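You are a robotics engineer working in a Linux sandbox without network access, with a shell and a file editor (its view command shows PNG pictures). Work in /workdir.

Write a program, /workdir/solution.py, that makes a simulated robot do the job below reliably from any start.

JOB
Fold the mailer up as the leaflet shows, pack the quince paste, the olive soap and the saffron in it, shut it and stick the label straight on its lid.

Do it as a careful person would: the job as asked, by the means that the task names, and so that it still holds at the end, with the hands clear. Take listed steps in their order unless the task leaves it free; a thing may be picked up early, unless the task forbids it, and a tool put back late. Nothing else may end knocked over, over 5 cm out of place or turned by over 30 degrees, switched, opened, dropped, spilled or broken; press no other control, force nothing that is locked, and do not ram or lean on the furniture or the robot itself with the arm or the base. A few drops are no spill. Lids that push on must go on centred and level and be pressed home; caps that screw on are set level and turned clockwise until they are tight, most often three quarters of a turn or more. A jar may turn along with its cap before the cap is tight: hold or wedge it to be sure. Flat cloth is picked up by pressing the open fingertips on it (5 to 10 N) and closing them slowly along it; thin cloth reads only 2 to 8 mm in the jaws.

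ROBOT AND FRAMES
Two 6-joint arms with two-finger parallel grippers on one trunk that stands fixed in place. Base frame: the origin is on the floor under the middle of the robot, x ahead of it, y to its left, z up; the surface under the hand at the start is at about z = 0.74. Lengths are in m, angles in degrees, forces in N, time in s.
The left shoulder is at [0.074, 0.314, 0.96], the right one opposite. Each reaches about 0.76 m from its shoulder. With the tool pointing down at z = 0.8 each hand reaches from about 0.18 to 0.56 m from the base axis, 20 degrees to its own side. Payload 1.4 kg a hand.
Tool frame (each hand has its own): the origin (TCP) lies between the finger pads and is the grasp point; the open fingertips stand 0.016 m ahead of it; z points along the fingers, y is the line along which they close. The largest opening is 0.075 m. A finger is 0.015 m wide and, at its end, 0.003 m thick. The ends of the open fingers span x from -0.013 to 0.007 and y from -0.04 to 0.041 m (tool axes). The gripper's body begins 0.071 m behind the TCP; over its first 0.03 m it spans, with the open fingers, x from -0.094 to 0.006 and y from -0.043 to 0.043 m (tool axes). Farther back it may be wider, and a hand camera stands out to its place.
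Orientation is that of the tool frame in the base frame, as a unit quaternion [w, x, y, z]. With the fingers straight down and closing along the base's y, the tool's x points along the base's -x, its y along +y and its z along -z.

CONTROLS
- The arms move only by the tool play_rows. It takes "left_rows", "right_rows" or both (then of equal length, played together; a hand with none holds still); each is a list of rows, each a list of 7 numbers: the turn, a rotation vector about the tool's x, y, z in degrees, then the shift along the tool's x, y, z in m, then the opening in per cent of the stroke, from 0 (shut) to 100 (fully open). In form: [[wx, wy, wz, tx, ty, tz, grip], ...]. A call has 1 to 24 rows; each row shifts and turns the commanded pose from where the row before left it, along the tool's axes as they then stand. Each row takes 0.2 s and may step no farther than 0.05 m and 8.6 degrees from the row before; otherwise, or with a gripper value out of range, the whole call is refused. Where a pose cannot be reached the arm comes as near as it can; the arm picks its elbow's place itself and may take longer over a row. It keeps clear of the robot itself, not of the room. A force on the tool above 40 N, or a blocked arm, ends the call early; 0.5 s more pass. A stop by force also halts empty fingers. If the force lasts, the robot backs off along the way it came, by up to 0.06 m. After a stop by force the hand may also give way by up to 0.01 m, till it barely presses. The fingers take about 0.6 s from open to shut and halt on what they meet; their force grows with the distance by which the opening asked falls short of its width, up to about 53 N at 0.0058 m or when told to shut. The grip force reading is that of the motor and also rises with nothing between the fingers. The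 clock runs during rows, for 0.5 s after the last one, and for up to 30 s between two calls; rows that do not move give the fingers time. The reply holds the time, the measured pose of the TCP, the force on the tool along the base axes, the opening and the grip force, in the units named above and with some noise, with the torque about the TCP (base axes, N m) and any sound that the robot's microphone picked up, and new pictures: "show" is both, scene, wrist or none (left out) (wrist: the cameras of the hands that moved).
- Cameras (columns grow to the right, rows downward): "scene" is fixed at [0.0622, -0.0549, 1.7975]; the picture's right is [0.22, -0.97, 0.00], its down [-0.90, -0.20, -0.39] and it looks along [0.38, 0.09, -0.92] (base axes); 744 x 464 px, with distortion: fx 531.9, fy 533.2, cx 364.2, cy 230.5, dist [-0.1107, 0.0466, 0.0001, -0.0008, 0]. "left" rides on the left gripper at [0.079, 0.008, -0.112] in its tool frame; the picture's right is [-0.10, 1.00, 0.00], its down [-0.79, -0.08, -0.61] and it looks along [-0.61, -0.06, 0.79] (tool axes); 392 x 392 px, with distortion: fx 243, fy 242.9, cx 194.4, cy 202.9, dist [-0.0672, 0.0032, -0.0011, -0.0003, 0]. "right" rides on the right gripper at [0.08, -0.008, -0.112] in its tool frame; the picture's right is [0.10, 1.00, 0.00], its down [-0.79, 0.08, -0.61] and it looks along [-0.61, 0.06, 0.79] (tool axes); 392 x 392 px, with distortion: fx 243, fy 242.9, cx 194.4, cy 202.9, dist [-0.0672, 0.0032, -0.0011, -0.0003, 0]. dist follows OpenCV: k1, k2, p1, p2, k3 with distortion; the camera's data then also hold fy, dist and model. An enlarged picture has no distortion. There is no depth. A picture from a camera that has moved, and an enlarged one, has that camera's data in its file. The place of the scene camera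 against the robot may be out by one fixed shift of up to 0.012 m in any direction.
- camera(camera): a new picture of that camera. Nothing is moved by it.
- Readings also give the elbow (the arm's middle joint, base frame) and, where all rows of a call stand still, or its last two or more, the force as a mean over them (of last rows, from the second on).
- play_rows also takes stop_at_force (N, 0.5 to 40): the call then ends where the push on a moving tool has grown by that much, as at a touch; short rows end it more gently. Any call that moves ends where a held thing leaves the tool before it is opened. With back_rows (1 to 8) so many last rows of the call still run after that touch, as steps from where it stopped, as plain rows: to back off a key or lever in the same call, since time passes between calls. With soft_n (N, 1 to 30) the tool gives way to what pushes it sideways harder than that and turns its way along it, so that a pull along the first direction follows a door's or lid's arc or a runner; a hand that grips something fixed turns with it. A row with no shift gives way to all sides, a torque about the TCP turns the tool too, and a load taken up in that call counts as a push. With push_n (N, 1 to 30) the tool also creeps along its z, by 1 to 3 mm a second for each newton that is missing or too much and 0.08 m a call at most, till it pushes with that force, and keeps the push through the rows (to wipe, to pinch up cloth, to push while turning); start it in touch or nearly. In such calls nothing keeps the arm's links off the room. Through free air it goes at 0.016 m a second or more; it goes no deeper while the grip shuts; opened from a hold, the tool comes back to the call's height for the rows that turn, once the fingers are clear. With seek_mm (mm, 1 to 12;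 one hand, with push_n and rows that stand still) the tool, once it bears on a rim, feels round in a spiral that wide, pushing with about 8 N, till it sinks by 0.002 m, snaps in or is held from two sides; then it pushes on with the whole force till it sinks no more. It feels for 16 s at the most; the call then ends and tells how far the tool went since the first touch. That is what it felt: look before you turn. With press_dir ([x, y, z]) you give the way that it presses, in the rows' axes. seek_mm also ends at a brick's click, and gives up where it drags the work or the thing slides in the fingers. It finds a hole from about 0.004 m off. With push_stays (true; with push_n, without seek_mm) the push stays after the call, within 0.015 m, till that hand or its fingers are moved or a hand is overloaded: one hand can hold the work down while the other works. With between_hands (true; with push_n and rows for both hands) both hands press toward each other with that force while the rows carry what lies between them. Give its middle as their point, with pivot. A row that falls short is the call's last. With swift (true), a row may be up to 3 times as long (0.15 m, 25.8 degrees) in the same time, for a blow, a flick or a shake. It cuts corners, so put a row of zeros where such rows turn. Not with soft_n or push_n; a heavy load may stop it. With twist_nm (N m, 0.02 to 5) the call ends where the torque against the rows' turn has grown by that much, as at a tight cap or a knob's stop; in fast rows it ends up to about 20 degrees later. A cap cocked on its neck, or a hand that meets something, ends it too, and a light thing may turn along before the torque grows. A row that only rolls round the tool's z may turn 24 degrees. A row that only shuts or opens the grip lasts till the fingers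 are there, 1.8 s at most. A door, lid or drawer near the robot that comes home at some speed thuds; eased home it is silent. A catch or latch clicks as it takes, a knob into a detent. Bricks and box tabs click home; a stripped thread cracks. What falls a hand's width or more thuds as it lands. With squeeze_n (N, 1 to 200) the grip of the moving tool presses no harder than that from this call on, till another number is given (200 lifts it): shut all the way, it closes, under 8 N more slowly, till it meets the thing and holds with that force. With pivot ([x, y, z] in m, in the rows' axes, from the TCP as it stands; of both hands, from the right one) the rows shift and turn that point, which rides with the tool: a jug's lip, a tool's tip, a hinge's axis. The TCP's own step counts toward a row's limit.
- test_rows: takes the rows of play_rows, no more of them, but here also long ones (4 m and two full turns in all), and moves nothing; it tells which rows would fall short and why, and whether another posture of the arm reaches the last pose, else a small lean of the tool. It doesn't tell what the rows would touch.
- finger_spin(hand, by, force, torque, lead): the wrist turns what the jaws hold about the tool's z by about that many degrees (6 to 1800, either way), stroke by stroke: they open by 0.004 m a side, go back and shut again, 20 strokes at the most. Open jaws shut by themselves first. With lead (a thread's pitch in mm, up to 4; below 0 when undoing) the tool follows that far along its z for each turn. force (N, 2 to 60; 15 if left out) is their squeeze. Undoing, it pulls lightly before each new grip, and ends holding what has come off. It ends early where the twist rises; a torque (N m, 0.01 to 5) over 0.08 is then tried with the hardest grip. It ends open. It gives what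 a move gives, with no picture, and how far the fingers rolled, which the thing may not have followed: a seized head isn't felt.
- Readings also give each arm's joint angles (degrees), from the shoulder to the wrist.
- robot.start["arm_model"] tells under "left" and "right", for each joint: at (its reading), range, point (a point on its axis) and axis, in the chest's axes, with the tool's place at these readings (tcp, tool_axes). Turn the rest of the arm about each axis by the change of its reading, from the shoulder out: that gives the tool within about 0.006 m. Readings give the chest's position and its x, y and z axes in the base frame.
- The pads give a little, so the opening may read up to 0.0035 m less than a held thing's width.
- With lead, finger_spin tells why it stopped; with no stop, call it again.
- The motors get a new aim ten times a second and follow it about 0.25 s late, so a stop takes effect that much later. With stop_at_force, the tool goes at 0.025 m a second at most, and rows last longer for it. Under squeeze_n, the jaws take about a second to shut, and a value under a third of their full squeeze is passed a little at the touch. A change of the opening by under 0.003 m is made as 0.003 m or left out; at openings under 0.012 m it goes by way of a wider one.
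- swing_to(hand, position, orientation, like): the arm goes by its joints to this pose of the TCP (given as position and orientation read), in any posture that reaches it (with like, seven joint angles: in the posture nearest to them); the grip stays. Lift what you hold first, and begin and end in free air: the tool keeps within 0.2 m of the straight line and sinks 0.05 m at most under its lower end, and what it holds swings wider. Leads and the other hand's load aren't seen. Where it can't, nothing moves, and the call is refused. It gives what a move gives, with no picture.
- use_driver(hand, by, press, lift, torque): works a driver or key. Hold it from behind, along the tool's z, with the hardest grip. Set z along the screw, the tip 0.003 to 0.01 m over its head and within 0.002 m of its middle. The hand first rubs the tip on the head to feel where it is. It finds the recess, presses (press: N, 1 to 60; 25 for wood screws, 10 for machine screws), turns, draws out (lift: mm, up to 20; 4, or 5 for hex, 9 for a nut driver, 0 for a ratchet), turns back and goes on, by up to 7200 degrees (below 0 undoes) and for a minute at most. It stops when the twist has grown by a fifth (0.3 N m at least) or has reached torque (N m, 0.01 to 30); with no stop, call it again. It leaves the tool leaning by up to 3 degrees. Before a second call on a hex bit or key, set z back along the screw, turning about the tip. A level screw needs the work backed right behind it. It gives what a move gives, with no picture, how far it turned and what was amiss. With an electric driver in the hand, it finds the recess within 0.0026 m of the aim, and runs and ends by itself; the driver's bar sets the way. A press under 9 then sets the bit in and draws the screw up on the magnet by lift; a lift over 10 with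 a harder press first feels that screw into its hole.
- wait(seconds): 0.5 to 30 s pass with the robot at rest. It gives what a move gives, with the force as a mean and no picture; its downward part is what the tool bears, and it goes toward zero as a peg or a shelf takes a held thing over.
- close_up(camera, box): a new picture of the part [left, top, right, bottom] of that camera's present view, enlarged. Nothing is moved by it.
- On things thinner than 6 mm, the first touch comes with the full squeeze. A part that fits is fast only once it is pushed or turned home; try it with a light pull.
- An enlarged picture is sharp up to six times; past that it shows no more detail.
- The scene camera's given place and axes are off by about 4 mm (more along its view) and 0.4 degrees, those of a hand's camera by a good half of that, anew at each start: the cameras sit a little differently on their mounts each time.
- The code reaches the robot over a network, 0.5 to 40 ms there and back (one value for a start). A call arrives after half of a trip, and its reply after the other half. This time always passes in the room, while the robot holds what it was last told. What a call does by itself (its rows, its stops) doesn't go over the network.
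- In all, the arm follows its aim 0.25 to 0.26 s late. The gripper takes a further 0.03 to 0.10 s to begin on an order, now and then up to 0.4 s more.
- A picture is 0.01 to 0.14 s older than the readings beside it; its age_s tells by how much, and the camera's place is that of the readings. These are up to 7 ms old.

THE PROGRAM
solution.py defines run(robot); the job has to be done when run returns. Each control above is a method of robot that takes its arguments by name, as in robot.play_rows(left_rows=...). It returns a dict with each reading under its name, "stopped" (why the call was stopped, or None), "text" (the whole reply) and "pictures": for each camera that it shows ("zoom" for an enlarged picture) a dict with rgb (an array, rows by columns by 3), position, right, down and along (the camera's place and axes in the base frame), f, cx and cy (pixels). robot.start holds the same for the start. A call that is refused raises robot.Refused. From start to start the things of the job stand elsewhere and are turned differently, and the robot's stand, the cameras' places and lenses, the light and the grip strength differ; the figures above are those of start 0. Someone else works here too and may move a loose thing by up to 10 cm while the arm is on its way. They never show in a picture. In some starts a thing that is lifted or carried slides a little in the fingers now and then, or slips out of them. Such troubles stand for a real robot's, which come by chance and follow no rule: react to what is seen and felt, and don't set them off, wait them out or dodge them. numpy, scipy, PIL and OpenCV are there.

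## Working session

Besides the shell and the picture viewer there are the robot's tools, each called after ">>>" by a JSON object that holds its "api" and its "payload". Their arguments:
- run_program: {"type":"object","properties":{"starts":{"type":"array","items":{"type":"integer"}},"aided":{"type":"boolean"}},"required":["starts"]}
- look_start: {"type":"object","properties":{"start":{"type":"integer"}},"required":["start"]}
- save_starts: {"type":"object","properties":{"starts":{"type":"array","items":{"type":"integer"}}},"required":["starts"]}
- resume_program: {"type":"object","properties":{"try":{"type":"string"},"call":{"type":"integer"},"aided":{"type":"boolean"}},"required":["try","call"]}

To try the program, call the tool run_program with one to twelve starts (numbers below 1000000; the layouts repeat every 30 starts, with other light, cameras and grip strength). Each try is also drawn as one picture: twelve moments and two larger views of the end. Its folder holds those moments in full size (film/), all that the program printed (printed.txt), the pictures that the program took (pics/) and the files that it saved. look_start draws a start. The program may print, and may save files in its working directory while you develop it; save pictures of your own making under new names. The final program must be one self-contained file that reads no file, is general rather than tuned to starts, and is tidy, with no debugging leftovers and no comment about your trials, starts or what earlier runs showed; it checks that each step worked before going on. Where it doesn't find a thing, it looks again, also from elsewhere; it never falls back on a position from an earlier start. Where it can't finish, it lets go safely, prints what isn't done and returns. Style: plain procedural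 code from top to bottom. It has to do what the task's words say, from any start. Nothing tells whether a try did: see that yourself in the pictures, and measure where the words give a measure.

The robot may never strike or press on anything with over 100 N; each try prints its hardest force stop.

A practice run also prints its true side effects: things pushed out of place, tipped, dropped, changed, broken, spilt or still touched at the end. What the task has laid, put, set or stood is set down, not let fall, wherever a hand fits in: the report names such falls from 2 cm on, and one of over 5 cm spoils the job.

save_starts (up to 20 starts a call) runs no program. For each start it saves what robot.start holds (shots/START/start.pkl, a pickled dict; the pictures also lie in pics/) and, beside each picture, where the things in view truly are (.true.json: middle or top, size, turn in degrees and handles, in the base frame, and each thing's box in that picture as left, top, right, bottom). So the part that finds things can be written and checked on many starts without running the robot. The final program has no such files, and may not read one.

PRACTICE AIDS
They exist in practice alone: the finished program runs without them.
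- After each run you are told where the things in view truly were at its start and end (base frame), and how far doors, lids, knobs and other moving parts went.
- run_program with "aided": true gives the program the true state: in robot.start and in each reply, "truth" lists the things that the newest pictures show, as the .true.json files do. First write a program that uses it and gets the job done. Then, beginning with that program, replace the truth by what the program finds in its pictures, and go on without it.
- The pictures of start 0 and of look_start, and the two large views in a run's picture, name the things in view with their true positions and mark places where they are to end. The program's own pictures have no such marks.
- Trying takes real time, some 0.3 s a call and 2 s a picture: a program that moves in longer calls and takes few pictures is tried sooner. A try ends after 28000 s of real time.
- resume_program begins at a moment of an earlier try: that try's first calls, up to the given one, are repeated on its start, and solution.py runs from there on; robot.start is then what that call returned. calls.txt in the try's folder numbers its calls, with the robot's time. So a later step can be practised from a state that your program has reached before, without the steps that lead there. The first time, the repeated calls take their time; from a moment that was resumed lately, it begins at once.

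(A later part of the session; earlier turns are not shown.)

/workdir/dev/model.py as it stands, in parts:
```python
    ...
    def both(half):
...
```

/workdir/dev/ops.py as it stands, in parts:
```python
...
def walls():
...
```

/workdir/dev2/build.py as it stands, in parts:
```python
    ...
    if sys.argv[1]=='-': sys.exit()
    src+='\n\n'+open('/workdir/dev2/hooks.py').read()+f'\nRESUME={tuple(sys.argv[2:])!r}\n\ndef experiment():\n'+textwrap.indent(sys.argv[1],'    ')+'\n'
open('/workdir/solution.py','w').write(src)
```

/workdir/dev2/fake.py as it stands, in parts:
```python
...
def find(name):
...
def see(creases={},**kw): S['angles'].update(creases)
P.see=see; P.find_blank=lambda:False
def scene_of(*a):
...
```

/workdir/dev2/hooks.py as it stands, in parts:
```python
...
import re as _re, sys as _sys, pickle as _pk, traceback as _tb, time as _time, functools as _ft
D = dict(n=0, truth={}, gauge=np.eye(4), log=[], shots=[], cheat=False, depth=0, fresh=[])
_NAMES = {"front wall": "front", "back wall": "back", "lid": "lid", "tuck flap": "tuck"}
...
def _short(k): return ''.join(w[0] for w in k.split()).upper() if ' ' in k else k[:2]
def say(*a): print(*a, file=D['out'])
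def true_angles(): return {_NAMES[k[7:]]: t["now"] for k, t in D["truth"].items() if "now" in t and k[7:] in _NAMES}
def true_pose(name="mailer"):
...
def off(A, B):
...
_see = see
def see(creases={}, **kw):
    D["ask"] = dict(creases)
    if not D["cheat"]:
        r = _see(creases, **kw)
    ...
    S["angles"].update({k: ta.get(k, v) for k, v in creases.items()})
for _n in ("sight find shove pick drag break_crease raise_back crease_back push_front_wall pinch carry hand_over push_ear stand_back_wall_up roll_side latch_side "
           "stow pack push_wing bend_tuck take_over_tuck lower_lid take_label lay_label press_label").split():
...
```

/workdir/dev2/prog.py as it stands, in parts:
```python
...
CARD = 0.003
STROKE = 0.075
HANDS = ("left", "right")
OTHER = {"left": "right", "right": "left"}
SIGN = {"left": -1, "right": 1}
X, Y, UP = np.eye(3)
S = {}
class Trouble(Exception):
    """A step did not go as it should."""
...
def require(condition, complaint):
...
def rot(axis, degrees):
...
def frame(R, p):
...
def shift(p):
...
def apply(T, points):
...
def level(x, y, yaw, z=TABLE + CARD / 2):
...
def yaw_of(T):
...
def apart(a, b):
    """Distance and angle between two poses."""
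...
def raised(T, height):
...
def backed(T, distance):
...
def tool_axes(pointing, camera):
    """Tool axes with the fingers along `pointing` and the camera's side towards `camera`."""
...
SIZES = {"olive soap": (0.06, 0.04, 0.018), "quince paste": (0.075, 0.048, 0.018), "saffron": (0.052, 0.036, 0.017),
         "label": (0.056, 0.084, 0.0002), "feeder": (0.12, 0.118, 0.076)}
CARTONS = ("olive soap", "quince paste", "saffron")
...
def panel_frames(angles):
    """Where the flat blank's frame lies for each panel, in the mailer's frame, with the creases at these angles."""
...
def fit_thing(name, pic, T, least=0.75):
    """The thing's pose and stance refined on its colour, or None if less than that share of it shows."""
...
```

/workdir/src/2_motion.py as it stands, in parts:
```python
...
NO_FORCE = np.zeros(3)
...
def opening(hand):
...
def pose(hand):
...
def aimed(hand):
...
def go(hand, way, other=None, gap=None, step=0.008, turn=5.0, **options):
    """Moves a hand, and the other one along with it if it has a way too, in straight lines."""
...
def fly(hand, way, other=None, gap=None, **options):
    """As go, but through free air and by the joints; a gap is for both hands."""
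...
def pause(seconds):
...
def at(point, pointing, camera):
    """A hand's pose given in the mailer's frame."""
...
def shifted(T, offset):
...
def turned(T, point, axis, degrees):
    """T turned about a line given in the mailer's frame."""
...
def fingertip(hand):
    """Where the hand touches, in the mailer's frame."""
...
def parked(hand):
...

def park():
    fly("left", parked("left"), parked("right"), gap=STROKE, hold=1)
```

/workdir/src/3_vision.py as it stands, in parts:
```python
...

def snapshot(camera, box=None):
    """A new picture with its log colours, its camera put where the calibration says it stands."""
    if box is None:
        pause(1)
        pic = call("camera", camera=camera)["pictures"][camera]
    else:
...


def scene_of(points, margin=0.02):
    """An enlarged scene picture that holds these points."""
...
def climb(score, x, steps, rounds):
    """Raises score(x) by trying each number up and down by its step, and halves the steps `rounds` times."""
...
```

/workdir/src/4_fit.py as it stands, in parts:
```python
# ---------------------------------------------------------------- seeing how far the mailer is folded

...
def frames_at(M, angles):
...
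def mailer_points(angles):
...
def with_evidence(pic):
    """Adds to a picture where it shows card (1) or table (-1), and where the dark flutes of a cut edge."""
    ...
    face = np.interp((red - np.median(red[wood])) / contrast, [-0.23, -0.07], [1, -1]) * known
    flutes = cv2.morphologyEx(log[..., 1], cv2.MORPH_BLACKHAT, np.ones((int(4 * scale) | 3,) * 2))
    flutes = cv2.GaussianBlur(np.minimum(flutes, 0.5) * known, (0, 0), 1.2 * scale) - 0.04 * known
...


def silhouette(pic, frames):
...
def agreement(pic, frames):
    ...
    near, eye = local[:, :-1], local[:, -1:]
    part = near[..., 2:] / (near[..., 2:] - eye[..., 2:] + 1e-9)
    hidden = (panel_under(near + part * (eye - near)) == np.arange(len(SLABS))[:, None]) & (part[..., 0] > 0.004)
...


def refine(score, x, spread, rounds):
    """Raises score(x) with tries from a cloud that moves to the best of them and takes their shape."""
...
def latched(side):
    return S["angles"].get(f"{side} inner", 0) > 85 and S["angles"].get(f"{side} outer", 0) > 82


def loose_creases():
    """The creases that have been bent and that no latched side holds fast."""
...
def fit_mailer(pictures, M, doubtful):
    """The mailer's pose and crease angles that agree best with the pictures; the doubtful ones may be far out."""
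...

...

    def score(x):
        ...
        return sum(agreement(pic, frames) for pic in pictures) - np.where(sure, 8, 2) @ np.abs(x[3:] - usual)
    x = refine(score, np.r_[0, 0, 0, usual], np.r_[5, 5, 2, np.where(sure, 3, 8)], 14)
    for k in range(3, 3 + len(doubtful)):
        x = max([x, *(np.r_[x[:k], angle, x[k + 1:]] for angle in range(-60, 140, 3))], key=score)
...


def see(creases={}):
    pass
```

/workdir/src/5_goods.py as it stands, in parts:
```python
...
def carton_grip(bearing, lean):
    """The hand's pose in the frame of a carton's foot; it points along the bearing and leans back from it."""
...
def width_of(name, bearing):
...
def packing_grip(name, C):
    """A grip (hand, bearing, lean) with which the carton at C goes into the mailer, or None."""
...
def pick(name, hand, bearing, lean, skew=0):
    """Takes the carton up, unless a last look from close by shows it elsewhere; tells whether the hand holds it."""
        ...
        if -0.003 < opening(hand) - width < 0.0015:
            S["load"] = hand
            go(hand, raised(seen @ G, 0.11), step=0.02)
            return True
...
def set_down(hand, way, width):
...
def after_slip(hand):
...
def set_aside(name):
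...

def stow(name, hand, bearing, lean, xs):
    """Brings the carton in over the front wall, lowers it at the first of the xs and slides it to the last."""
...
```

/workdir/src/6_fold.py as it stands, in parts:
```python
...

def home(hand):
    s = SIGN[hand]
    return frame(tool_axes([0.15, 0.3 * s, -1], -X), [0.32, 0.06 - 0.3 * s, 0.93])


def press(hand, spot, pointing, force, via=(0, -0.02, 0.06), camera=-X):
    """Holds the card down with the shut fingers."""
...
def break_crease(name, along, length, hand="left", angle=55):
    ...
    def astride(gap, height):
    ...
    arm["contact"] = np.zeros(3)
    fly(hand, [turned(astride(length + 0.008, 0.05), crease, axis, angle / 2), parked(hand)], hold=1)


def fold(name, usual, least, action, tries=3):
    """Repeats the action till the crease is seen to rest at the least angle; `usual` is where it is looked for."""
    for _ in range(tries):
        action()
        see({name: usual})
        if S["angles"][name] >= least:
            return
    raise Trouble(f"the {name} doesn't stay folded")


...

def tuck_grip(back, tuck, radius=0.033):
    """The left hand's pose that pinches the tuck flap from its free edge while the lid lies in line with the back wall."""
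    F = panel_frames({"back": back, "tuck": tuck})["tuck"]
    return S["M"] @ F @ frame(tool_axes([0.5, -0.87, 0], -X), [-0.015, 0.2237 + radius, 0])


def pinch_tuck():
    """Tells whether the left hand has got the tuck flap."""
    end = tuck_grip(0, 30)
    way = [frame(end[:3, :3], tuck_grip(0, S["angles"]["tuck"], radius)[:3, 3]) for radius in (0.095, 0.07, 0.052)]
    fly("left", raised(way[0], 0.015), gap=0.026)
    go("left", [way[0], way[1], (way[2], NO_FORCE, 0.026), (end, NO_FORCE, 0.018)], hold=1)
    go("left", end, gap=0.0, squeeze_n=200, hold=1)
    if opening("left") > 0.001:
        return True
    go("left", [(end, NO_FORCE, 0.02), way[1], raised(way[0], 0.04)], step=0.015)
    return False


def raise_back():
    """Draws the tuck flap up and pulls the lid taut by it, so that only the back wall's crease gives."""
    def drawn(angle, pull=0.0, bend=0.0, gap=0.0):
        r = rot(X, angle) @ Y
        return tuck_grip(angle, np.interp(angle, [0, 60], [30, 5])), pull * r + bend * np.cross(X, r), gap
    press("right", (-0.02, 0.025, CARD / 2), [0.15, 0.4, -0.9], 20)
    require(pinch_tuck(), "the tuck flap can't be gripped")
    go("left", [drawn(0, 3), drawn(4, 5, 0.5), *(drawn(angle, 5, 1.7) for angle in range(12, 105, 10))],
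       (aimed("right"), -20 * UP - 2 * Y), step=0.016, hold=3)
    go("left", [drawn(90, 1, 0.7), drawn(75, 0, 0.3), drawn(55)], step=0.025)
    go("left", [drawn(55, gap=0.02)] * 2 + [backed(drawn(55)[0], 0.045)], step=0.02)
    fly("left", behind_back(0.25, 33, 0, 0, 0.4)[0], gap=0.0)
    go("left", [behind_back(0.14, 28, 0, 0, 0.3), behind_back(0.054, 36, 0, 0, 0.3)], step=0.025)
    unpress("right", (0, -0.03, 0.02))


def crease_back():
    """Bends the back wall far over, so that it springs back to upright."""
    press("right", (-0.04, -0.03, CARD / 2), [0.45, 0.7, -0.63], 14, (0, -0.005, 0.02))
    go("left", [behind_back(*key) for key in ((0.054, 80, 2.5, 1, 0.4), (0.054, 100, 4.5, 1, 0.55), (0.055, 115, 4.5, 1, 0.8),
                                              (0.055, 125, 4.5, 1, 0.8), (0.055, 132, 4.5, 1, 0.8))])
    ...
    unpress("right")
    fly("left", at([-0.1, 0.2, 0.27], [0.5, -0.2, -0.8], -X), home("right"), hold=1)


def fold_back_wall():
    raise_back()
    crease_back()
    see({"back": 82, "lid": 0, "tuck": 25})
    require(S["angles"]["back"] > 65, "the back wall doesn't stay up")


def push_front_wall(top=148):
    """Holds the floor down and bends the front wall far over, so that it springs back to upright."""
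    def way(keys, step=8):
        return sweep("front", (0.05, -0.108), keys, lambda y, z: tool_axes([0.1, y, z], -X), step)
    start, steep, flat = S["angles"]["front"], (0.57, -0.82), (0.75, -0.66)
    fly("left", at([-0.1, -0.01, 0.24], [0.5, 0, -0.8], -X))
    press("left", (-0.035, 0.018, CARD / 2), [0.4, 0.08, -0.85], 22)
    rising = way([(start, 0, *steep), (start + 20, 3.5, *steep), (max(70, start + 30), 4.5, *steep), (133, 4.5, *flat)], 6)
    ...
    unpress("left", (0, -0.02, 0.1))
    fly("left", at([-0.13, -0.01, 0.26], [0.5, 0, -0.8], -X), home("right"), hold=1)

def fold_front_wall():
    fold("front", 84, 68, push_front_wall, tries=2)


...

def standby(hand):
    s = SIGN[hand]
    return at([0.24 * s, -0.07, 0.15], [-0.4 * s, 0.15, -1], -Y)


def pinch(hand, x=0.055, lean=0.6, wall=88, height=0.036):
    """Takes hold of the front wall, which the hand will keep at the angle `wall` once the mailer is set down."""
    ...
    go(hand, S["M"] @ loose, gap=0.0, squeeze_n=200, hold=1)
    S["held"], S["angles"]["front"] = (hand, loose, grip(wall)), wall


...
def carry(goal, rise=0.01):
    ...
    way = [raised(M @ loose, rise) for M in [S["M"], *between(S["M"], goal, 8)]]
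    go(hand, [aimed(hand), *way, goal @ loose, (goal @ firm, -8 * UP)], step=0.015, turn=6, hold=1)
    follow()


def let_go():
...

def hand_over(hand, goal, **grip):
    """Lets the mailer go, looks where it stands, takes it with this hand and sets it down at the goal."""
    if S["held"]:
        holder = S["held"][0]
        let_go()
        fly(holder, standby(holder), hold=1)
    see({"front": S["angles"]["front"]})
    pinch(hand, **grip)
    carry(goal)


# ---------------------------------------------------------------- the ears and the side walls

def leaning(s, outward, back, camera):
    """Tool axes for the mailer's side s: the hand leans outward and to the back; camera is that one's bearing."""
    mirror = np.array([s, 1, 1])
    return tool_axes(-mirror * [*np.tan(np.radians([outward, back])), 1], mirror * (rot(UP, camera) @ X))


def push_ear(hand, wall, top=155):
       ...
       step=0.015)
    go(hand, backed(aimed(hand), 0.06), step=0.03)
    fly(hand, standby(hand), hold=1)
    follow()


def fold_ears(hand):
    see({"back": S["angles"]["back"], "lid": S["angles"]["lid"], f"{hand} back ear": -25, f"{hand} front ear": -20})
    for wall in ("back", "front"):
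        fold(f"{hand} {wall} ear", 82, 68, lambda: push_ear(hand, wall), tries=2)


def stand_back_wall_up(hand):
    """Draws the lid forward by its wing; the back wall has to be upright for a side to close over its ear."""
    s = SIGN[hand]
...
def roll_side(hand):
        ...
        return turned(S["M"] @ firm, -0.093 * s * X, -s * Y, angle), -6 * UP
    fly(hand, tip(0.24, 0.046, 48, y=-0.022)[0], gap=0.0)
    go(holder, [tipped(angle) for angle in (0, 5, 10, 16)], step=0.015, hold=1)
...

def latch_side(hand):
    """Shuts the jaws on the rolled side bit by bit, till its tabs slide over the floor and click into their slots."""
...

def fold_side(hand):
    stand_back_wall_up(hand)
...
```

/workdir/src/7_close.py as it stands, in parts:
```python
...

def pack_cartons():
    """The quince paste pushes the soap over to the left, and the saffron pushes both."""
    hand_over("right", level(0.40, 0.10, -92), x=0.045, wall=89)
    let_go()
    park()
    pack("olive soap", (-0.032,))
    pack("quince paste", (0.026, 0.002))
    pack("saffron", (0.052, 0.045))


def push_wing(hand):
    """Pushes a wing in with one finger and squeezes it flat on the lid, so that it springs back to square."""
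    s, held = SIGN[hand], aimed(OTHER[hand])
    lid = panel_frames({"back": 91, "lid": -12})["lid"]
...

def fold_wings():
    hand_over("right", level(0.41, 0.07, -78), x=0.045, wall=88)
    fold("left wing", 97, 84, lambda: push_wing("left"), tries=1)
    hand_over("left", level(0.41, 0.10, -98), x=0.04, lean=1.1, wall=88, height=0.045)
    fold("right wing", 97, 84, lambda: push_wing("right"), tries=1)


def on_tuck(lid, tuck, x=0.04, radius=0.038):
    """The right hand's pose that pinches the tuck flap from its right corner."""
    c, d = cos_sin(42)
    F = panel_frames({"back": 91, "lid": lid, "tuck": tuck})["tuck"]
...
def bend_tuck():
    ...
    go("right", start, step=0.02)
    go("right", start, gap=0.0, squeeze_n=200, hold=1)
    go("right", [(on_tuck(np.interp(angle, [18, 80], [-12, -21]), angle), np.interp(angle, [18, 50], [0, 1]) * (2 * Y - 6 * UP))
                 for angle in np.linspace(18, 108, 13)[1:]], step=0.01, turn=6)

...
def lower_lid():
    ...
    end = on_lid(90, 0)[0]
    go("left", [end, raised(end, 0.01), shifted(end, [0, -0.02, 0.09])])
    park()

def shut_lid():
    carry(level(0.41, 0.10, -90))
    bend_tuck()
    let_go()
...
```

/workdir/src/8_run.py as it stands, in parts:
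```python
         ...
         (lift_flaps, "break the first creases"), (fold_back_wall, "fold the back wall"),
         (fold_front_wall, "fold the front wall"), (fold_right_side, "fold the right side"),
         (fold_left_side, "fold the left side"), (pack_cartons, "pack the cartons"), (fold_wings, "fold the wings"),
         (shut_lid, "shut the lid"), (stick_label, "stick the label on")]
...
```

```bash
cd /workdir && cp -r src /workdir/src_086 && python3 - <<'E'
def edit(p,*pairs):
    s=open(p).read()
    for a,b in pairs:
        assert s.count(a)==1,(p,a,s.count(a))
        s=s.replace(a,b)
    open(p,'w').write(s)
def cut(p,a,b,new):
    s=open(p).read(); i=s.index(a); j=s.index(b,i) if b else len(s)
    open(p,'w').write(s[:i]+new+s[j:])
open('/workdir/dev2/ed.py','w').write('''def edit(p,*pairs):
    p='/workdir/src/'+p if '/' not in p else p
    s=open(p).read()
    for a,b in pairs:
        assert s.count(a)==1,(p,a,s.count(a))
        s=s.replace(a,b)
    open(p,'w').write(s)
def cut(p,a,b,new):
    p='/workdir/src/'+p if '/' not in p else p
    s=open(p).read(); i=s.index(a); j=s.index(b,i+1) if b else len(s)
    open(p,'w').write(s[:i]+new+s[j:])
''')
cut('src/3_vision.py','\n\ndef see(creases',None,'')
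edit('src/3_vision.py',('''    if box is None:
        pause(1)
        pic''','''    if box is None:
        pause(settle)
        pic'''),('def snapshot(camera, box=None):','def snapshot(camera, box=None, settle=1.0):'))
edit('src/2_motion.py',('''def park():
    fly("left", parked("left"), parked("right"), gap=STROKE, hold=1)
''','''def park():
    fly("left", parked("left"), parked("right"), gap=STROKE, hold=1)


def standby(hand):
    """A pose beside the mailer from which the hand's camera sees it."""
    s = SIGN[hand]
    return frame(tool_axes([0.1, 1.1 * s, -1], -X), S["M"][:3, 3] + [-0.07, -0.24 * s, 0.17])


def stand_by():
    fly("left", standby("left"), standby("right"), gap=0.0, hold=1)
'''))
edit('src/4_fit.py',('np.ones((int(4 * scale) | 3,) * 2)','np.ones((max(int(4 * scale) | 1, 5),) * 2)'),
 ('part = near[..., 2:] / (near[..., 2:] - eye[..., 2:] + 1e-9)','part = np.clip(near[..., 2:] / (near[..., 2:] - eye[..., 2:] + 1e-9), 0, 1)'),
 ('''    x = refine(score, np.r_[0, 0, 0, usual], np.r_[5, 5, 2, np.where(sure, 3, 8)], 14)
''','''    x = climb(lambda x: score(np.r_[x, usual]), np.zeros(3), (20, 20, 8), 2)[0]
    x = refine(score, np.r_[x, usual], np.r_[5, 5, 2, np.where(sure, 3, 8)], 14)
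'''))
cut('src/4_fit.py','def see(',None,'''def watching(hand):
    """Whether the hand is free and has the mailer before its camera."""
    x, y, z = apply(np.linalg.inv(pose(hand)), S["M"][:3, 3]) - [0.08, 0, -0.128]
    return hand not in (S["load"], S["held"] and S["held"][0]) and z > 0.15 and -0.9 < x / z < 0 and abs(y / z) < 0.6


def mismatch(pictures, frames):
    """The share of the mailer's silhouette in which the pictures show the table."""
    shown = np.concatenate([pic["card"][silhouette(pic, frames) > 0] for pic in pictures])
    return (shown < 0).sum() / np.count_nonzero(shown) if np.count_nonzero(shown) > 3000 else 1.0


def see(creases={}):
    """Fits the mailer to new pictures; the named creases are thought to stand at these angles, but may be anywhere."""
    S["angles"].update(creases)
    for margin in (0.03, 0.06, 0.12):
        if S["held"]:
            follow()
        before, pictures = S["M"], [snapshot(hand, settle=0.5) for hand in HANDS[::-1] if watching(hand)]
        pictures = [with_evidence(pic) for pic in (*pictures, scene_of(mailer_points(S["angles"]), margin))]
        S["M"], S["angles"] = fit_mailer(pictures, before, list(creases))
        if S["held"]:
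            hand, *grips = S["held"]
            S["held"] = hand, *(np.linalg.inv(S["M"]) @ before @ grip for grip in grips)
        if mismatch(pictures, frames_at(S["M"], S["angles"])) < 0.15 and apart(before, S["M"])[0] < 0.03:
            return
    raise Trouble("the mailer doesn't look as it should")
''')
edit('src/4_fit.py',('''pictures = S["M"], [snapshot(hand, settle=0.5) for hand in HANDS[::-1] if watching(hand)]''','''pictures = S["M"], [snapshot(hand) for hand in HANDS if watching(hand)]'''))
edit('src/3_vision.py',('pause(settle)','pause(1)'),(', settle=1.0',''))

# ---- folding
edit('src/6_fold.py',
('''def home(hand):
    s = SIGN[hand]
    return frame(tool_axes([0.15, 0.3 * s, -1], -X), [0.32, 0.06 - 0.3 * s, 0.93])


''',''),
('''    fly(hand, [turned(astride(length + 0.008, 0.05), crease, axis, angle / 2), parked(hand)], hold=1)
''','''    fly(hand, turned(astride(length + 0.008, 0.06), crease, axis, angle / 2))
    stand_by()
'''),
('''    for _ in range(tries):
        action()
        see({name: usual})
        if S["angles"][name] >= least:
            return
    raise Trouble(f"the {name} doesn't stay folded")
''','''    for _ in range(tries):
        if S["angles"].get(name, 0) < least:
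            action()
            see({name: usual})
    require(S["angles"][name] >= least, f"the {name} doesn't stay folded")
'''),
('''def tuck_grip(back, tuck, radius=0.033):
    """The left hand's pose that pinches the tuck flap from its free edge while the lid lies in line with the back wall."""
    F = panel_frames({"back": back, "tuck": tuck})["tuck"]
''','''def tuck_grip(back, tuck, radius=0.033, lid=0.0):
    """The left hand's pose that pinches the tuck flap from its free edge."""
    F = panel_frames({"back": back, "lid": lid, "tuck": tuck})["tuck"]
'''),
('''    fly("left", at([-0.1, 0.2, 0.27], [0.5, -0.2, -0.8], -X), home("right"), hold=1)
''','''    stand_by()
'''),
('''    fly("left", at([-0.1, -0.01, 0.24], [0.5, 0, -0.8], -X))
''','''    pass_the_lid()
'''),
('''[0.5, 0, -0.8], -X), home("right"), hold=1)''','''[0.5, 0, -0.8], -X), standby("right"), hold=1)'''),
('''def push_front_wall(top=148):''','''def pass_the_lid():
    """Takes the left hand over the upright lid if it is behind it."""
    if fingertip("left")[1] > 0.12:
        fly("left", [at([-0.1, 0.22, 0.27], [0.5, -0.2, -0.8], -X), at([-0.1, -0.01, 0.25], [0.5, 0, -0.8], -X)])


def push_front_wall(top=148):'''),
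('''def standby(hand):
    s = SIGN[hand]
    return at([0.24 * s, -0.07, 0.15], [-0.4 * s, 0.15, -1], -Y)


''',''),
('''    S["held"], S["angles"]["front"] = (hand, loose, grip(wall)), wall
''','''    require(opening(hand) > 0.001, "the front wall is not between the fingers")
    S["held"], S["angles"]["front"] = (hand, loose, grip(wall)), wall
'''),
('''step=0.015, turn=6, hold=1)
    follow()
''','''step=0.015, turn=6, hold=1)
    require(opening(hand) > 0.001, "the mailer has left the fingers")
    follow()
'''))
cut('src/6_fold.py','def pinch_tuck','def crease_back','''def pinch_tuck():
    back, lid, tuck = (S["angles"].get(name, 0.0) for name in ("back", "lid", "tuck"))
    end = tuck_grip(back, 30, lid=lid)
    way = [frame(end[:3, :3], tuck_grip(back, tuck, radius, lid)[:3, 3]) for radius in (0.095, 0.07, 0.052)]
    fly("left", raised(way[0], 0.015), gap=0.026)
    go("left", [way[0], way[1], (way[2], NO_FORCE, 0.026), (end, NO_FORCE, 0.018)], hold=1)
    go("left", end, gap=0.0, squeeze_n=200, hold=1)
    require(opening("left") > 0.001, "the tuck flap is not between the fingers")


def raise_back():
    """Draws the tuck flap up and pulls the lid taut by it, so that only the back wall's crease gives."""
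    def drawn(angle, pull=0.0, bend=0.0, gap=0.0):
        r = rot(X, angle) @ Y
        return tuck_grip(angle, np.interp(angle, [0, 60], [30, 5])), pull * r + bend * np.cross(X, r), gap
    start = max(S["angles"].get("back", 0.0) + 0.6 * S["angles"].get("lid", 0.0), 0.0)
    press("right", (-0.02, 0.025, CARD / 2), [0.15, 0.4, -0.9], 20)
    pinch_tuck()
    go("left", [drawn(start, 3), drawn(start + 4, 5, 0.5), *(drawn(a, 5, 1.7) for a in np.linspace(start + 12, 102, 10))],
       (aimed("right"), -20 * UP - 2 * Y), step=0.016, hold=3)
    require(opening("left") > 0.001, "the tuck flap has left the fingers")
    go("left", [drawn(90, 1, 0.7), drawn(75, 0, 0.3), drawn(55)], step=0.025)
    go("left", [drawn(55, gap=0.02)] * 2 + [backed(drawn(55)[0], 0.045)], step=0.02)
    S["angles"].update(back=52, lid=0, tuck=15)


''')
edit('src/6_fold.py',('''    press("right", (-0.04, -0.03, CARD / 2), [0.45, 0.7, -0.63], 14, (0, -0.005, 0.02))
''','''    fly("left", behind_back(0.25, 33, 0, 0, 0.4)[0], gap=0.0)
    go("left", [behind_back(0.14, 28, 0, 0, 0.3), behind_back(0.054, 36, 0, 0, 0.3)], step=0.025)
    if S["right"]["push"].any():
        unpress("right", (0, -0.03, 0.02))
    else:
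        fly("right", at([-0.04, -0.06, 0.09], [0.45, 0.7, -0.63], -X))
    press("right", (-0.04, -0.03, CARD / 2), [0.45, 0.7, -0.63], 14, (0, -0.005, 0.02))
'''))
cut('src/6_fold.py','def fold_back_wall','def pass_the_lid','''def fold_back_wall():
    if S["angles"].get("back", 0) < 42:
        if S["angles"].get("back", 0) + S["angles"].get("lid", 0) < 8:
            lift_flaps()
        raise_back()
    crease_back()
    see({"back": 88, "lid": -12, "tuck": 15})
    require(S["angles"]["back"] > 65, "the back wall doesn't stay up")


''')
cut('src/6_fold.py','def hand_over','# ------','''def hand_over(hand, goal, **grip):
    """Lets the mailer go, looks where it stands, takes it with this hand and sets it down at the goal."""
    if S["held"]:
        let_go()
    stand_by()
    see({name: S["angles"][name] for name in loose_creases() if name == "front"})
    pinch(hand, **grip)
    carry(goal)


def turn_to_robot():
    """Turns the mailer's front to the robot."""
    pass_the_lid()
    pinch("left", 0.045, 0.35)
    carry(level(0.42, 0.15, -98))


''')
edit('src/6_fold.py',('''    go(hand, backed(aimed(hand), 0.06), step=0.03)
    fly(hand, standby(hand), hold=1)
    follow()
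''','''    go(hand, backed(aimed(hand), 0.06), step=0.03)
    fly(hand, standby(hand), hold=1)
'''))
cut('src/6_fold.py','def fold_ears','def stand_back','''def fold_ears(hand):
    ears = [f"{hand} {wall} ear" for wall in ("back", "front")]
    see({ear: S["angles"][ear] for ear in ears})
    for ear in ears:
        fold(ear, 87, 66, lambda: push_ear(hand, ear.split()[1]), tries=2)


''')
edit('src/6_fold.py',('''    see({"back": 88, "lid": -12, "tuck": 15})
''','''    see({"back": 88, "lid": -12, "tuck": 15, "left back ear": -35, "right back ear": -35})
'''),('''    fold("front", 84, 68, push_front_wall, tries=2)
''','''    S["angles"].update({"left front ear": -28, "right front ear": -28})
    fold("front", 86, 68, push_front_wall, tries=2)
'''))
cut('src/6_fold.py','    fly(hand, tip(0.24, 0.046','def latch_side','''    outer, bent = S["angles"].get(f"{hand} outer", 0), sum(S["angles"].get(f"{hand} {part}", 0) for part in ("top", "inner"))
    rising = [circling((0.093, 0), 0.104, angle, lean, 1.2, gap)
              for angle, lean, gap in ((38, 48, 0), (50, 48, 0), (62, 48, 0), (72, 47, 0.03), (82, 45, 0.06), (92, 44, STROKE))]
    over = [circling((0.089, 0.067), 0.04, angle, 44, force, STROKE) for angle, force in ((105, 2), (120, 3), (135, 3.5), (150, 4))]
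    if bent > 70:
        rising, over = [], [circling((0.089 + out, 0.067 + out / 3), 0.04, 150, 44, 0, STROKE) for out in (0.06, 0.03)] + over[-1:]
        fly(hand, raised(over[0][0], 0.03), gap=STROKE)
    elif outer > 28:
        fly(hand, tip(0.26, 0.04, 48)[0], gap=0.0)
        go(hand, tip(0.195, 0.025, 48), step=0.015)
    else:
        fly(hand, tip(0.24, 0.046, 48, y=-0.022)[0], gap=0.0)
        go(holder, [tipped(angle) for angle in (0, 5, 10, 16)], step=0.015, hold=1)
        go(hand, tip(0.198, 0.042, 48, y=-0.015), step=0.015)
        go(hand, [tip(0.194, 0.046, 48, (0, 0.5)), tip(0.192, 0.05, 48, (0, 1)), tip(0.19, 0.053, 48, (-0.5, 1.2)),
                  tip(0.187, 0.055, 48, (-0.5, 1.2))],
           [tipped(11), tipped(7), tipped(3), (S["M"] @ firm, s * X - 10 * UP)], step=0.003)
    go(hand, rising + over, (S["M"] @ firm, 2 * s * X - 11 * UP), step=0.006, feel=hand)
    follow()
    go(hand, [rolled(*key) for key in ((162, 44, 1), (174, 42, 2), (186, 38, 3), (198, 31), (210, 24), (222, 16), (235, 8, 3))],
       step=0.005)


''')
cut('src/6_fold.py','def fold_side',None,'''def fold_side(hand, goal, **grip):
    """Folds the ears of one side in and rolls the side over them, while the other hand holds the mailer at the goal."""
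    hand_over(OTHER[hand], goal, **grip)
    if S["angles"].get(f"{hand} outer", 0) < 28:
        fold_ears(hand)
    stand_back_wall_up(hand)
    roll_side(hand)
    latch_side(hand)
    S["angles"].update({"back": 90.5, "front": 90, f"{hand} front ear": 90, f"{hand} back ear": 90})
    see({f"{hand} outer": 90, f"{hand} top": 80, f"{hand} inner": 99})
    require(latched(hand), f"the {hand} side doesn't stay up")
    S["angles"].update({f"{hand} outer": 90, f"{hand} top": 80, f"{hand} inner": 99})


def fold_right_side():
    fold_side("right", level(0.42, 0.15, -98))


def fold_left_side():
    fold_side("left", level(0.42, 0.11, -86), x=0.045, wall=90)
''')
E
grep -n "follow()" src/*.py | head -20
```

```text
src/6_fold.py:251:def follow():
src/6_fold.py:264:    follow()
src/6_fold.py:315:    follow()
src/6_fold.py:360:    follow()
src/6_fold.py:391:    follow()
src/7_close.py:39:    follow()Traceback (most recent call last):
  File "<stdin>", line 22, in <module>
  File "<stdin>", line 8, in cut
ValueError: substring not found
```

```bash
cd /tmp/bash_jobs.$UID/ && ls -t | head -3 && ls $(ls -t | sed -n 2p); grep -l "turn_to_robot" -r /tmp/bash_jobs.$UID /tmp/*.sh /tmp/sh-* 2>/dev/null | head; ps -ef | grep -c turn_to_robo
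```

```text
9f36710ab0d6
9f36710ab0d6
1
```

```bash
cd /workdir && cat > dev2/ed.py <<'E'
def edit(p,*pairs):
    p='/workdir/src/'+p if '/' not in p else p
    s=open(p).read()
    for a,b in pairs:
        if s.count(a)!=1: print('FAILED',p,s.count(a),repr(a[:70]))
        else: s=s.replace(a,b)
    open(p,'w').write(s)
def cut(p,a,b,new):
    p='/workdir/src/'+p if '/' not in p else p
    s=open(p).read(); i=s.find(a); j=s.find(b,i+1) if b else len(s)
    if min(i,j)<0: print('FAILED cut',p,a,b)
    else: open(p,'w').write(s[:i]+new+s[j:])
E
cat > /tmp/e.py <<'E'
import sys; sys.path.insert(0,'/workdir/dev2')
from ed import *
edit('2_motion.py',('''parked("right"), gap=STROKE, hold=1)
''','''parked("right"), gap=STROKE, hold=1)


def standby(hand):
    """A pose beside the mailer from which the hand's camera sees it."""
    s = SIGN[hand]
    return frame(tool_axes([0.1, 1.1 * s, -1], -X), S["M"][:3, 3] + [-0.07, -0.24 * s, 0.17])


def stand_by():
    fly("left", standby("left"), standby("right"), gap=0.0, hold=1)
'''))
edit('4_fit.py',('int(4 * scale) | 3,','max(int(4 * scale) | 1, 5),'),
 ('part = near[..., 2:] / (near[..., 2:] - eye[..., 2:] + 1e-9)','part = np.clip(near[..., 2:] / (near[..., 2:] - eye[..., 2:] + 1e-9), 0, 1)'),
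 ('    x = refine(score, np.r_[0, 0, 0, usual],','''    x = climb(lambda x: score(np.r_[x, usual]), np.zeros(3), (20, 20, 8), 2)[0]
    x = refine(score, np.r_[x, usual],'''))
cut('4_fit.py','def see(',None,'''def watching(hand):
    """Whether the hand is free and has the mailer before its camera."""
    x, y, z = apply(np.linalg.inv(pose(hand)), S["M"][:3, 3]) - [0.08, 0, -0.128]
    return hand not in (S["load"], S["held"] and S["held"][0]) and z > 0.15 and -0.9 < x / z < 0 and abs(y / z) < 0.6


def mismatch(pictures, frames):
    """The share of the mailer's silhouette in which the pictures show the table."""
    shown = np.concatenate([pic["card"][silhouette(pic, frames) > 0] for pic in pictures])
    return (shown < 0).sum() / np.count_nonzero(shown) if np.count_nonzero(shown) > 3000 else 1.0


def see(creases={}):
    """Fits the mailer to new pictures; the named creases are thought to stand at these angles, but may be anywhere."""
    S["angles"].update(creases)
    for margin in (0.03, 0.06, 0.12):
        if S["held"]:
            follow()
        before, pictures = S["M"], [snapshot(hand) for hand in HANDS if watching(hand)]
        pictures = [with_evidence(pic) for pic in (*pictures, scene_of(mailer_points(S["angles"]), margin))]
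        S["M"], S["angles"] = fit_mailer(pictures, before, list(creases))
        if S["held"]:
            hand, *grips = S["held"]
            S["held"] = hand, *(np.linalg.inv(S["M"]) @ before @ grip for grip in grips)
        if mismatch(pictures, frames_at(S["M"], S["angles"])) < 0.15 and apart(before, S["M"])[0] < 0.03:
            return
    raise Trouble("the mailer doesn't look as it should")
''')
F='6_fold.py'
cut(F,'def home(','def press(','')
cut(F,'def standby(','def pinch(','')
edit(F,
('''    fly(hand, [turned(astride(length + 0.008, 0.05), crease, axis, angle / 2), parked(hand)], hold=1)
''','''    fly(hand, turned(astride(length + 0.008, 0.06), crease, axis, angle / 2))
    stand_by()
'''),
('''        action()
        see({name: usual})
        if S["angles"][name] >= least:
            return
    raise Trouble(f"the {name} doesn't stay folded")
''','''        if S["angles"].get(name, 0) < least:
            action()
            see({name: usual})
    require(S["angles"][name] >= least, f"the {name} doesn't stay folded")
'''),
('def tuck_grip(back, tuck, radius=0.033):','def tuck_grip(back, tuck, radius=0.033, lid=0.0):'),
(' while the lid lies in line with the back wall',''),('{"back": back, "tuck": tuck}','{"back": back, "lid": lid, "tuck": tuck}'),
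('    fly("left", at([-0.1, 0.2, 0.27], [0.5, -0.2, -0.8], -X), home("right"), hold=1)\n','    stand_by()\n'),
('    fly("left", at([-0.1, -0.01, 0.24], [0.5, 0, -0.8], -X))\n','    pass_the_lid()\n'),
('home("right")','standby("right")'),
('''    S["held"], S["angles"]["front"] =''','''    require(opening(hand) > 0.001, "the front wall is not between the fingers")
    S["held"], S["angles"]["front"] ='''),
('''step=0.015, turn=6, hold=1)
''','''step=0.015, turn=6, hold=1)
    require(opening(hand) > 0.001, "the mailer has left the fingers")
'''),
('''    press("right", (-0.04, -0.03, CARD''','''    fly("left", behind_back(0.25, 33, 0, 0, 0.4)[0], gap=0.0)
    go("left", [behind_back(0.14, 28, 0, 0, 0.3), behind_back(0.054, 36, 0, 0, 0.3)], step=0.025)
    if S["right"]["push"].any():
        unpress("right", (0, -0.03, 0.02))
    else:
        fly("right", at([-0.04, -0.06, 0.09], [0.45, 0.7, -0.63], -X))
    press("right", (-0.04, -0.03, CARD'''),
('''    fly(hand, standby(hand), hold=1)
    follow()
''','''    fly(hand, standby(hand), hold=1)
'''),
('''    fold("front", 84, 68, push''','''    S["angles"].update({"left front ear": -28, "right front ear": -28})
    fold("front", 86, 68, push'''))
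cut(F,'def pinch_tuck','def crease_back','''def pinch_tuck():
    back, lid, tuck = (S["angles"].get(name, 0.0) for name in ("back", "lid", "tuck"))
    end = tuck_grip(back, 30, lid=lid)
    way = [frame(end[:3, :3], tuck_grip(back, tuck, radius, lid)[:3, 3]) for radius in (0.095, 0.07, 0.052)]
    fly("left", raised(way[0], 0.015), gap=0.026)
    go("left", [way[0], way[1], (way[2], NO_FORCE, 0.026), (end, NO_FORCE, 0.018)], hold=1)
    go("left", end, gap=0.0, squeeze_n=200, hold=1)
    require(opening("left") > 0.001, "the tuck flap is not between the fingers")


def raise_back():
    """Draws the tuck flap up and pulls the lid taut by it, so that only the back wall's crease gives."""
    def drawn(angle, pull=0.0, bend=0.0, gap=0.0):
        r = rot(X, angle) @ Y
        return tuck_grip(angle, np.interp(angle, [0, 60], [30, 5])), pull * r + bend * np.cross(X, r), gap
    start = max(S["angles"].get("back", 0.0) + 0.6 * S["angles"].get("lid", 0.0), 0.0)
    press("right", (-0.02, 0.025, CARD / 2), [0.15, 0.4, -0.9], 20)
    pinch_tuck()
    go("left", [drawn(start, 3), drawn(start + 4, 5, 0.5), *(drawn(a, 5, 1.7) for a in np.linspace(start + 12, 102, 10))],
       (aimed("right"), -20 * UP - 2 * Y), step=0.016, hold=3)
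    require(opening("left") > 0.001, "the tuck flap has left the fingers")
    go("left", [drawn(90, 1, 0.7), drawn(75, 0, 0.3), drawn(55)], step=0.025)
    go("left", [drawn(55, gap=0.02)] * 2 + [backed(drawn(55)[0], 0.045)], step=0.02)
    S["angles"].update(back=52, lid=0, tuck=15)


''')
cut(F,'def fold_back_wall','def push_front_wall','''def fold_back_wall():
    if S["angles"].get("back", 0) < 42:
        if S["angles"].get("back", 0) + S["angles"].get("lid", 0) < 8:
            lift_flaps()
        raise_back()
    crease_back()
    see({"back": 88, "lid": -12, "tuck": 15, "left back ear": -35, "right back ear": -35})
    require(S["angles"]["back"] > 65, "the back wall doesn't stay up")


def pass_the_lid():
    """Takes the left hand over the upright lid if it is behind it."""
    if fingertip("left")[1] > 0.12:
        fly("left", [at([-0.1, 0.22, 0.27], [0.5, -0.2, -0.8], -X), at([-0.1, -0.01, 0.25], [0.5, 0, -0.8], -X)])


''')
cut(F,'def hand_over','# ------','''def hand_over(hand, goal, **grip):
    """Lets the mailer go, looks where it stands, takes it with this hand and sets it down at the goal."""
    if S["held"]:
        let_go()
    stand_by()
    see({name: S["angles"][name] for name in loose_creases() if name == "front"})
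    pinch(hand, **grip)
    carry(goal)


def turn_to_robot():
    pass_the_lid()
    pinch("left", 0.045, 0.35)
    carry(level(0.42, 0.15, -98))


''')
cut(F,'def fold_ears','def stand_back','''def fold_ears(hand):
    ears = [f"{hand} {wall} ear" for wall in ("back", "front")]
    see({ear: S["angles"][ear] for ear in ears})
    for ear in ears:
        fold(ear, 87, 66, lambda: push_ear(hand, ear.split()[1]), tries=2)


''')
cut(F,'    fly(hand, tip(0.24, 0.046','    rising = [circ','''    outer, bent = S["angles"].get(f"{hand} outer", 0), sum(S["angles"].get(f"{hand} {part}", 0) for part in ("top", "inner"))
''')
edit(F,('''    go(hand, rising + over, (S["M"] @ firm, 2 * s * X - 11 * UP), step=0.006, feel=hand)
''','''    if bent > 70:
        rising, over = [], [circling((0.089 + out, 0.067 + out / 3), 0.04, 150, 44, 0, STROKE) for out in (0.06, 0.03)] + over[-1:]
        fly(hand, raised(over[0][0], 0.03), gap=STROKE)
    elif outer > 28:
        fly(hand, tip(0.26, 0.04, 48)[0], gap=0.0)
        go(hand, tip(0.195, 0.025, 48), step=0.015)
    else:
        fly(hand, tip(0.24, 0.046, 48, y=-0.022)[0], gap=0.0)
        go(holder, [tipped(angle) for angle in (0, 5, 10, 16)], step=0.015, hold=1)
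        go(hand, tip(0.198, 0.042, 48, y=-0.015), step=0.015)
        go(hand, [tip(0.194, 0.046, 48, (0, 0.5)), tip(0.192, 0.05, 48, (0, 1)), tip(0.19, 0.053, 48, (-0.5, 1.2)),
                  tip(0.187, 0.055, 48, (-0.5, 1.2))],
           [tipped(11), tipped(7), tipped(3), (S["M"] @ firm, s * X - 10 * UP)], step=0.003)
    follow()
    rising, over = ([circling(*key) for key in keys] for keys in (rising, over))
    go(hand, rising + over, (S["M"] @ firm, 2 * s * X - 11 * UP), step=0.006, feel=hand)
'''),
('rising = [circling((0.093, 0), 0.104, angle, lean, 1.2, gap)','rising = [((0.093, 0), 0.104, angle, lean, 1.2, gap)'),
('over = [circling((0.089, 0.067), 0.04, angle, 44, force, STROKE) for','over = [((0.089, 0.067), 0.04, angle, 44, force, STROKE) for'),
('[circling((0.089 + out,','[((0.089 + out,'),('raised(over[0][0], 0.03)','raised(circling(*over[0])[0], 0.03)'))
cut(F,'def fold_side',None,'''def fold_side(hand, goal, **grip):
    """Folds the ears of one side in and rolls the side over them, while the other hand holds the mailer at the goal."""
    hand_over(OTHER[hand], goal, **grip)
    if S["angles"].get(f"{hand} outer", 0) < 28:
        fold_ears(hand)
    stand_back_wall_up(hand)
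    roll_side(hand)
    latch_side(hand)
    S["angles"].update({"back": 90.5, "front": 90, f"{hand} front ear": 90, f"{hand} back ear": 90})
    home = {f"{hand} outer": 90, f"{hand} top": 80, f"{hand} inner": 99}
    see(home)
    require(latched(hand), f"the {hand} side doesn't stay up")
    S["angles"].update(home)


def fold_right_side():
    fold_side("right", level(0.42, 0.15, -98))


def fold_left_side():
    fold_side("left", level(0.42, 0.11, -86), x=0.045, wall=90)
''')
edit('4_fit.py',('S["angles"].get(f"{side} inner", 0) > 85 and S["angles"].get(f"{side} outer", 0) > 82','S["angles"].get(f"{side} outer", 0) > 80'))

# ---- packing, closing
G='5_goods.py'
cut(G,'def stow(',None,'''def inside(name):
    """Whether the carton lies within the mailer's walls."""
    x, y, _ = apply(np.linalg.inv(S["M"]), S["things"][name][0][:3, 3])
    return abs(x) < 0.075 and abs(y) < 0.045


def stow(name, hand, bearing, lean, xs):
    """Brings the carton in over the front wall, lowers it at the first of the xs and slides it to the last."""
    def place(x, height):
        turn, y = (90, 0.004) if hand == "left" else (180, 0.0)
        return S["M"] @ level(x, y, turn - bearing, CARD / 2 + height)

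    def spot(x, height):
        return place(x, height) @ carton_grip(bearing, lean)
    above = shifted(spot(xs[0], 0.085), -0.006 * Y)
    before = shifted(above, [SIGN[hand] * 0.03, -0.045, 0.01])
    aside = shifted(before, SIGN[hand] * 0.17 * X)
    fly(hand, aside)
    go(hand, [before, above, spot(xs[0], 0.02)], step=0.02)
    set_down(hand, [spot(xs[0], 0.002), spot(xs[-1], 0.002), spot(xs[-1], 0.0)], width_of(name, bearing))
    go(hand, spot(xs[-1], 0.075), step=0.025)
    seen = fit_thing(name, snapshot(hand), place(xs[-1], 0.0), 0.3)
    go(hand, [before, aside], step=0.025)
    park()
    S["things"][name] = seen or (place(xs[-1], 0.0), SIZES[name])
    return seen


def pack(name, xs):
    """Puts a carton into the mailer, its long side from front to back."""
    for _ in range(7):
        grip = packing_grip(name, find(name))
        if inside(name):
            return
        if grip is None or S["things"][name][1] != SIZES[name]:
            require(set_aside(name), f"no hand gets at the {name}")
            continue
        fly(OTHER[grip[0]], standby(OTHER[grip[0]]), hold=1)
        see()
        try:
            if pick(name, *grip) and stow(name, *grip, xs) and inside(name):
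                return
        except Slip:
            after_slip(grip[0])
        park()
    raise Trouble(f"the {name} could not be packed")
''')
edit(G,('''            S["load"] = hand
''','''            S["load"], S["taken"] = hand, (seen @ G, width)
'''))
C='7_close.py'
cut(C,'def pack_cartons','def push_wing','''def pack_cartons():
    """The quince paste pushes the soap over to the left, and the saffron pushes both."""
    hand_over("right", level(0.40, 0.10, -92), x=0.045, wall=90)
    let_go()
    park()
    for name, xs in zip(CARTONS, ((-0.032,), (0.026, 0.002), (0.052, 0.045))):
        if not inside(name):
            S["things"].update({"mailer": (S["M"], (0.19, 0.115, 0.066)),
                                "lid": (S["M"] @ shift(0.075 * Y), (0.28, 0.04, 0.23))})
            pack(name, xs)


''')
edit(C,('''    fly(hand, standby(hand), hold=1)
    follow()
''','''    fly(hand, standby(hand), hold=1)
'''),('''    go("right", start, gap=0.0, squeeze_n=200, hold=1)
''','''    go("right", start, gap=0.0, squeeze_n=200, hold=1)
    require(opening("right") > 0.001, "the tuck flap is not between the fingers")
'''),('''shifted(end, [0, -0.02, 0.09])])
    park()''','''shifted(end, [0, -0.02, 0.09])])
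    stand_by()'''))
cut(C,'def fold_wings','def on_tuck','''def fold_wings():
    for hand, goal, grip in (("left", level(0.41, 0.07, -78), dict(x=0.045)),
                             ("right", level(0.41, 0.10, -98), dict(x=0.04, lean=1.1, height=0.045))):
        if S["angles"].get(f"{hand} wing", 0) < 86:
            hand_over(OTHER[hand], goal, wall=89.5, **grip)
            see()
            fold(f"{hand} wing", 98, 86, lambda: push_wing(hand), tries=2)


''')
edit(C,('''    carry(level(0.41, 0.10, -90))
''','''    if S["held"] and S["held"][0] == "left":
        carry(level(0.41, 0.10, -90))
    else:
        hand_over("left", level(0.41, 0.10, -90), x=0.04, lean=1.1, wall=89.5, height=0.045)
    see()
'''))
R='8_run.py'
edit(R,('''(fold_front_wall, "fold the front wall"), (fold_right_side, "fold the right side"),
         (fold_left''','''(fold_front_wall, "fold the front wall"), (turn_to_robot, "turn the mailer"),
         (fold_right_side, "fold the right side"), (fold_left'''))
H='/workdir/dev2/hooks.py'
cut(H,'    if not D["cheat"]:','for _n in (','''    n0 = len(D["shots"]); M0 = S["M"]
    if S["held"]: follow(); M0 = S["M"]
    held = S["held"]
    try: _see(creases)
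    finally:
        ta = true_angles()
        say('.' * (D['depth'] + 1) + f"see @{D['n']} {''.join(s['pic']['camera'][0] for s in D['shots'][n0:])} {off(M0, true_pose())}->{off(S['M'], true_pose())} m{D['mis']:.2f} " + ' '.join(f"{'*' * (k in creases)}{_short(k)}{v:.0f}/{ta.get(k, np.nan):.0f}" for k, v in S["angles"].items() if k in creases or abs(v - ta.get(k, v)) > 6))
    if D["cheat"]:
        S["M"] = true_pose(); S["M"] = level(*S["M"][:2, 3], yaw_of(S["M"])); S["held"] = held
        S["angles"].update({k: ta.get(k, v) for k, v in S["angles"].items()})
_mismatch = mismatch
def mismatch(*a):
    D["mis"] = _mismatch(*a); return D["mis"]
''')
edit(H,('D = dict(n=0,','D = dict(mis=-1, n=0,'))
E
python3 /tmp/e.py; python3 dev2/build.py - && sed -i 's/^P.see=see;/def stowed(name,*a):\n    _st(name,*a); W["at"][name]=S["things"][name][0]; return True\n_st=P.stow; P.stow=stowed\nP.see=see;/' dev2/fake.py && python3 dev2/fake.py "[0,7,15,25]" 1 13 3.5 | cut -c1-250
```

```text
0  20 52 89 143 171 180 267 354 476 543 591 654 calls 295 views [3, 3, 3, 3] drags 2 [('olive soap', ('left', 180, 35), [0.38, 0.49]), ('saffron', ('right', 0, 35), [0.38, -0.21])] cpu 5
7  18 83 120 174 202 211 297 384 506 573 621 684 calls 305 views [3, 3, 3, 3] drags 4 [('quince paste', ('left', 0, 5), [0.38, 0.49]), ('olive soap', ('left', 270, 20), [0.48, 0.49])] cpu 6
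15  38 69 106 160 189 200 286 373 478 545 593 655 calls 296 views [3, 3, 3, 3] drags 2 [('olive soap', ('left', 90, 20), [0.38, 0.49]), ('quince paste', ('left', 180, 20), [0.48, 0.49])] cpu 5
25  58 89 126 180 208 217 303 391 495 562 610 674 calls 302 views [3, 3, 3, 3] drags 2 [('olive soap', ('left', 0, 20), [0.38, 0.49]), ('shove', 'quince paste', True), ('quince paste', ('left', 0, 20), [0.48, 0.49])] cpu 6
```

```bash
cd /workdir
python3 dev2/build.py 'steps(0,99,cheat=False)'
```

```text
(no output)
```

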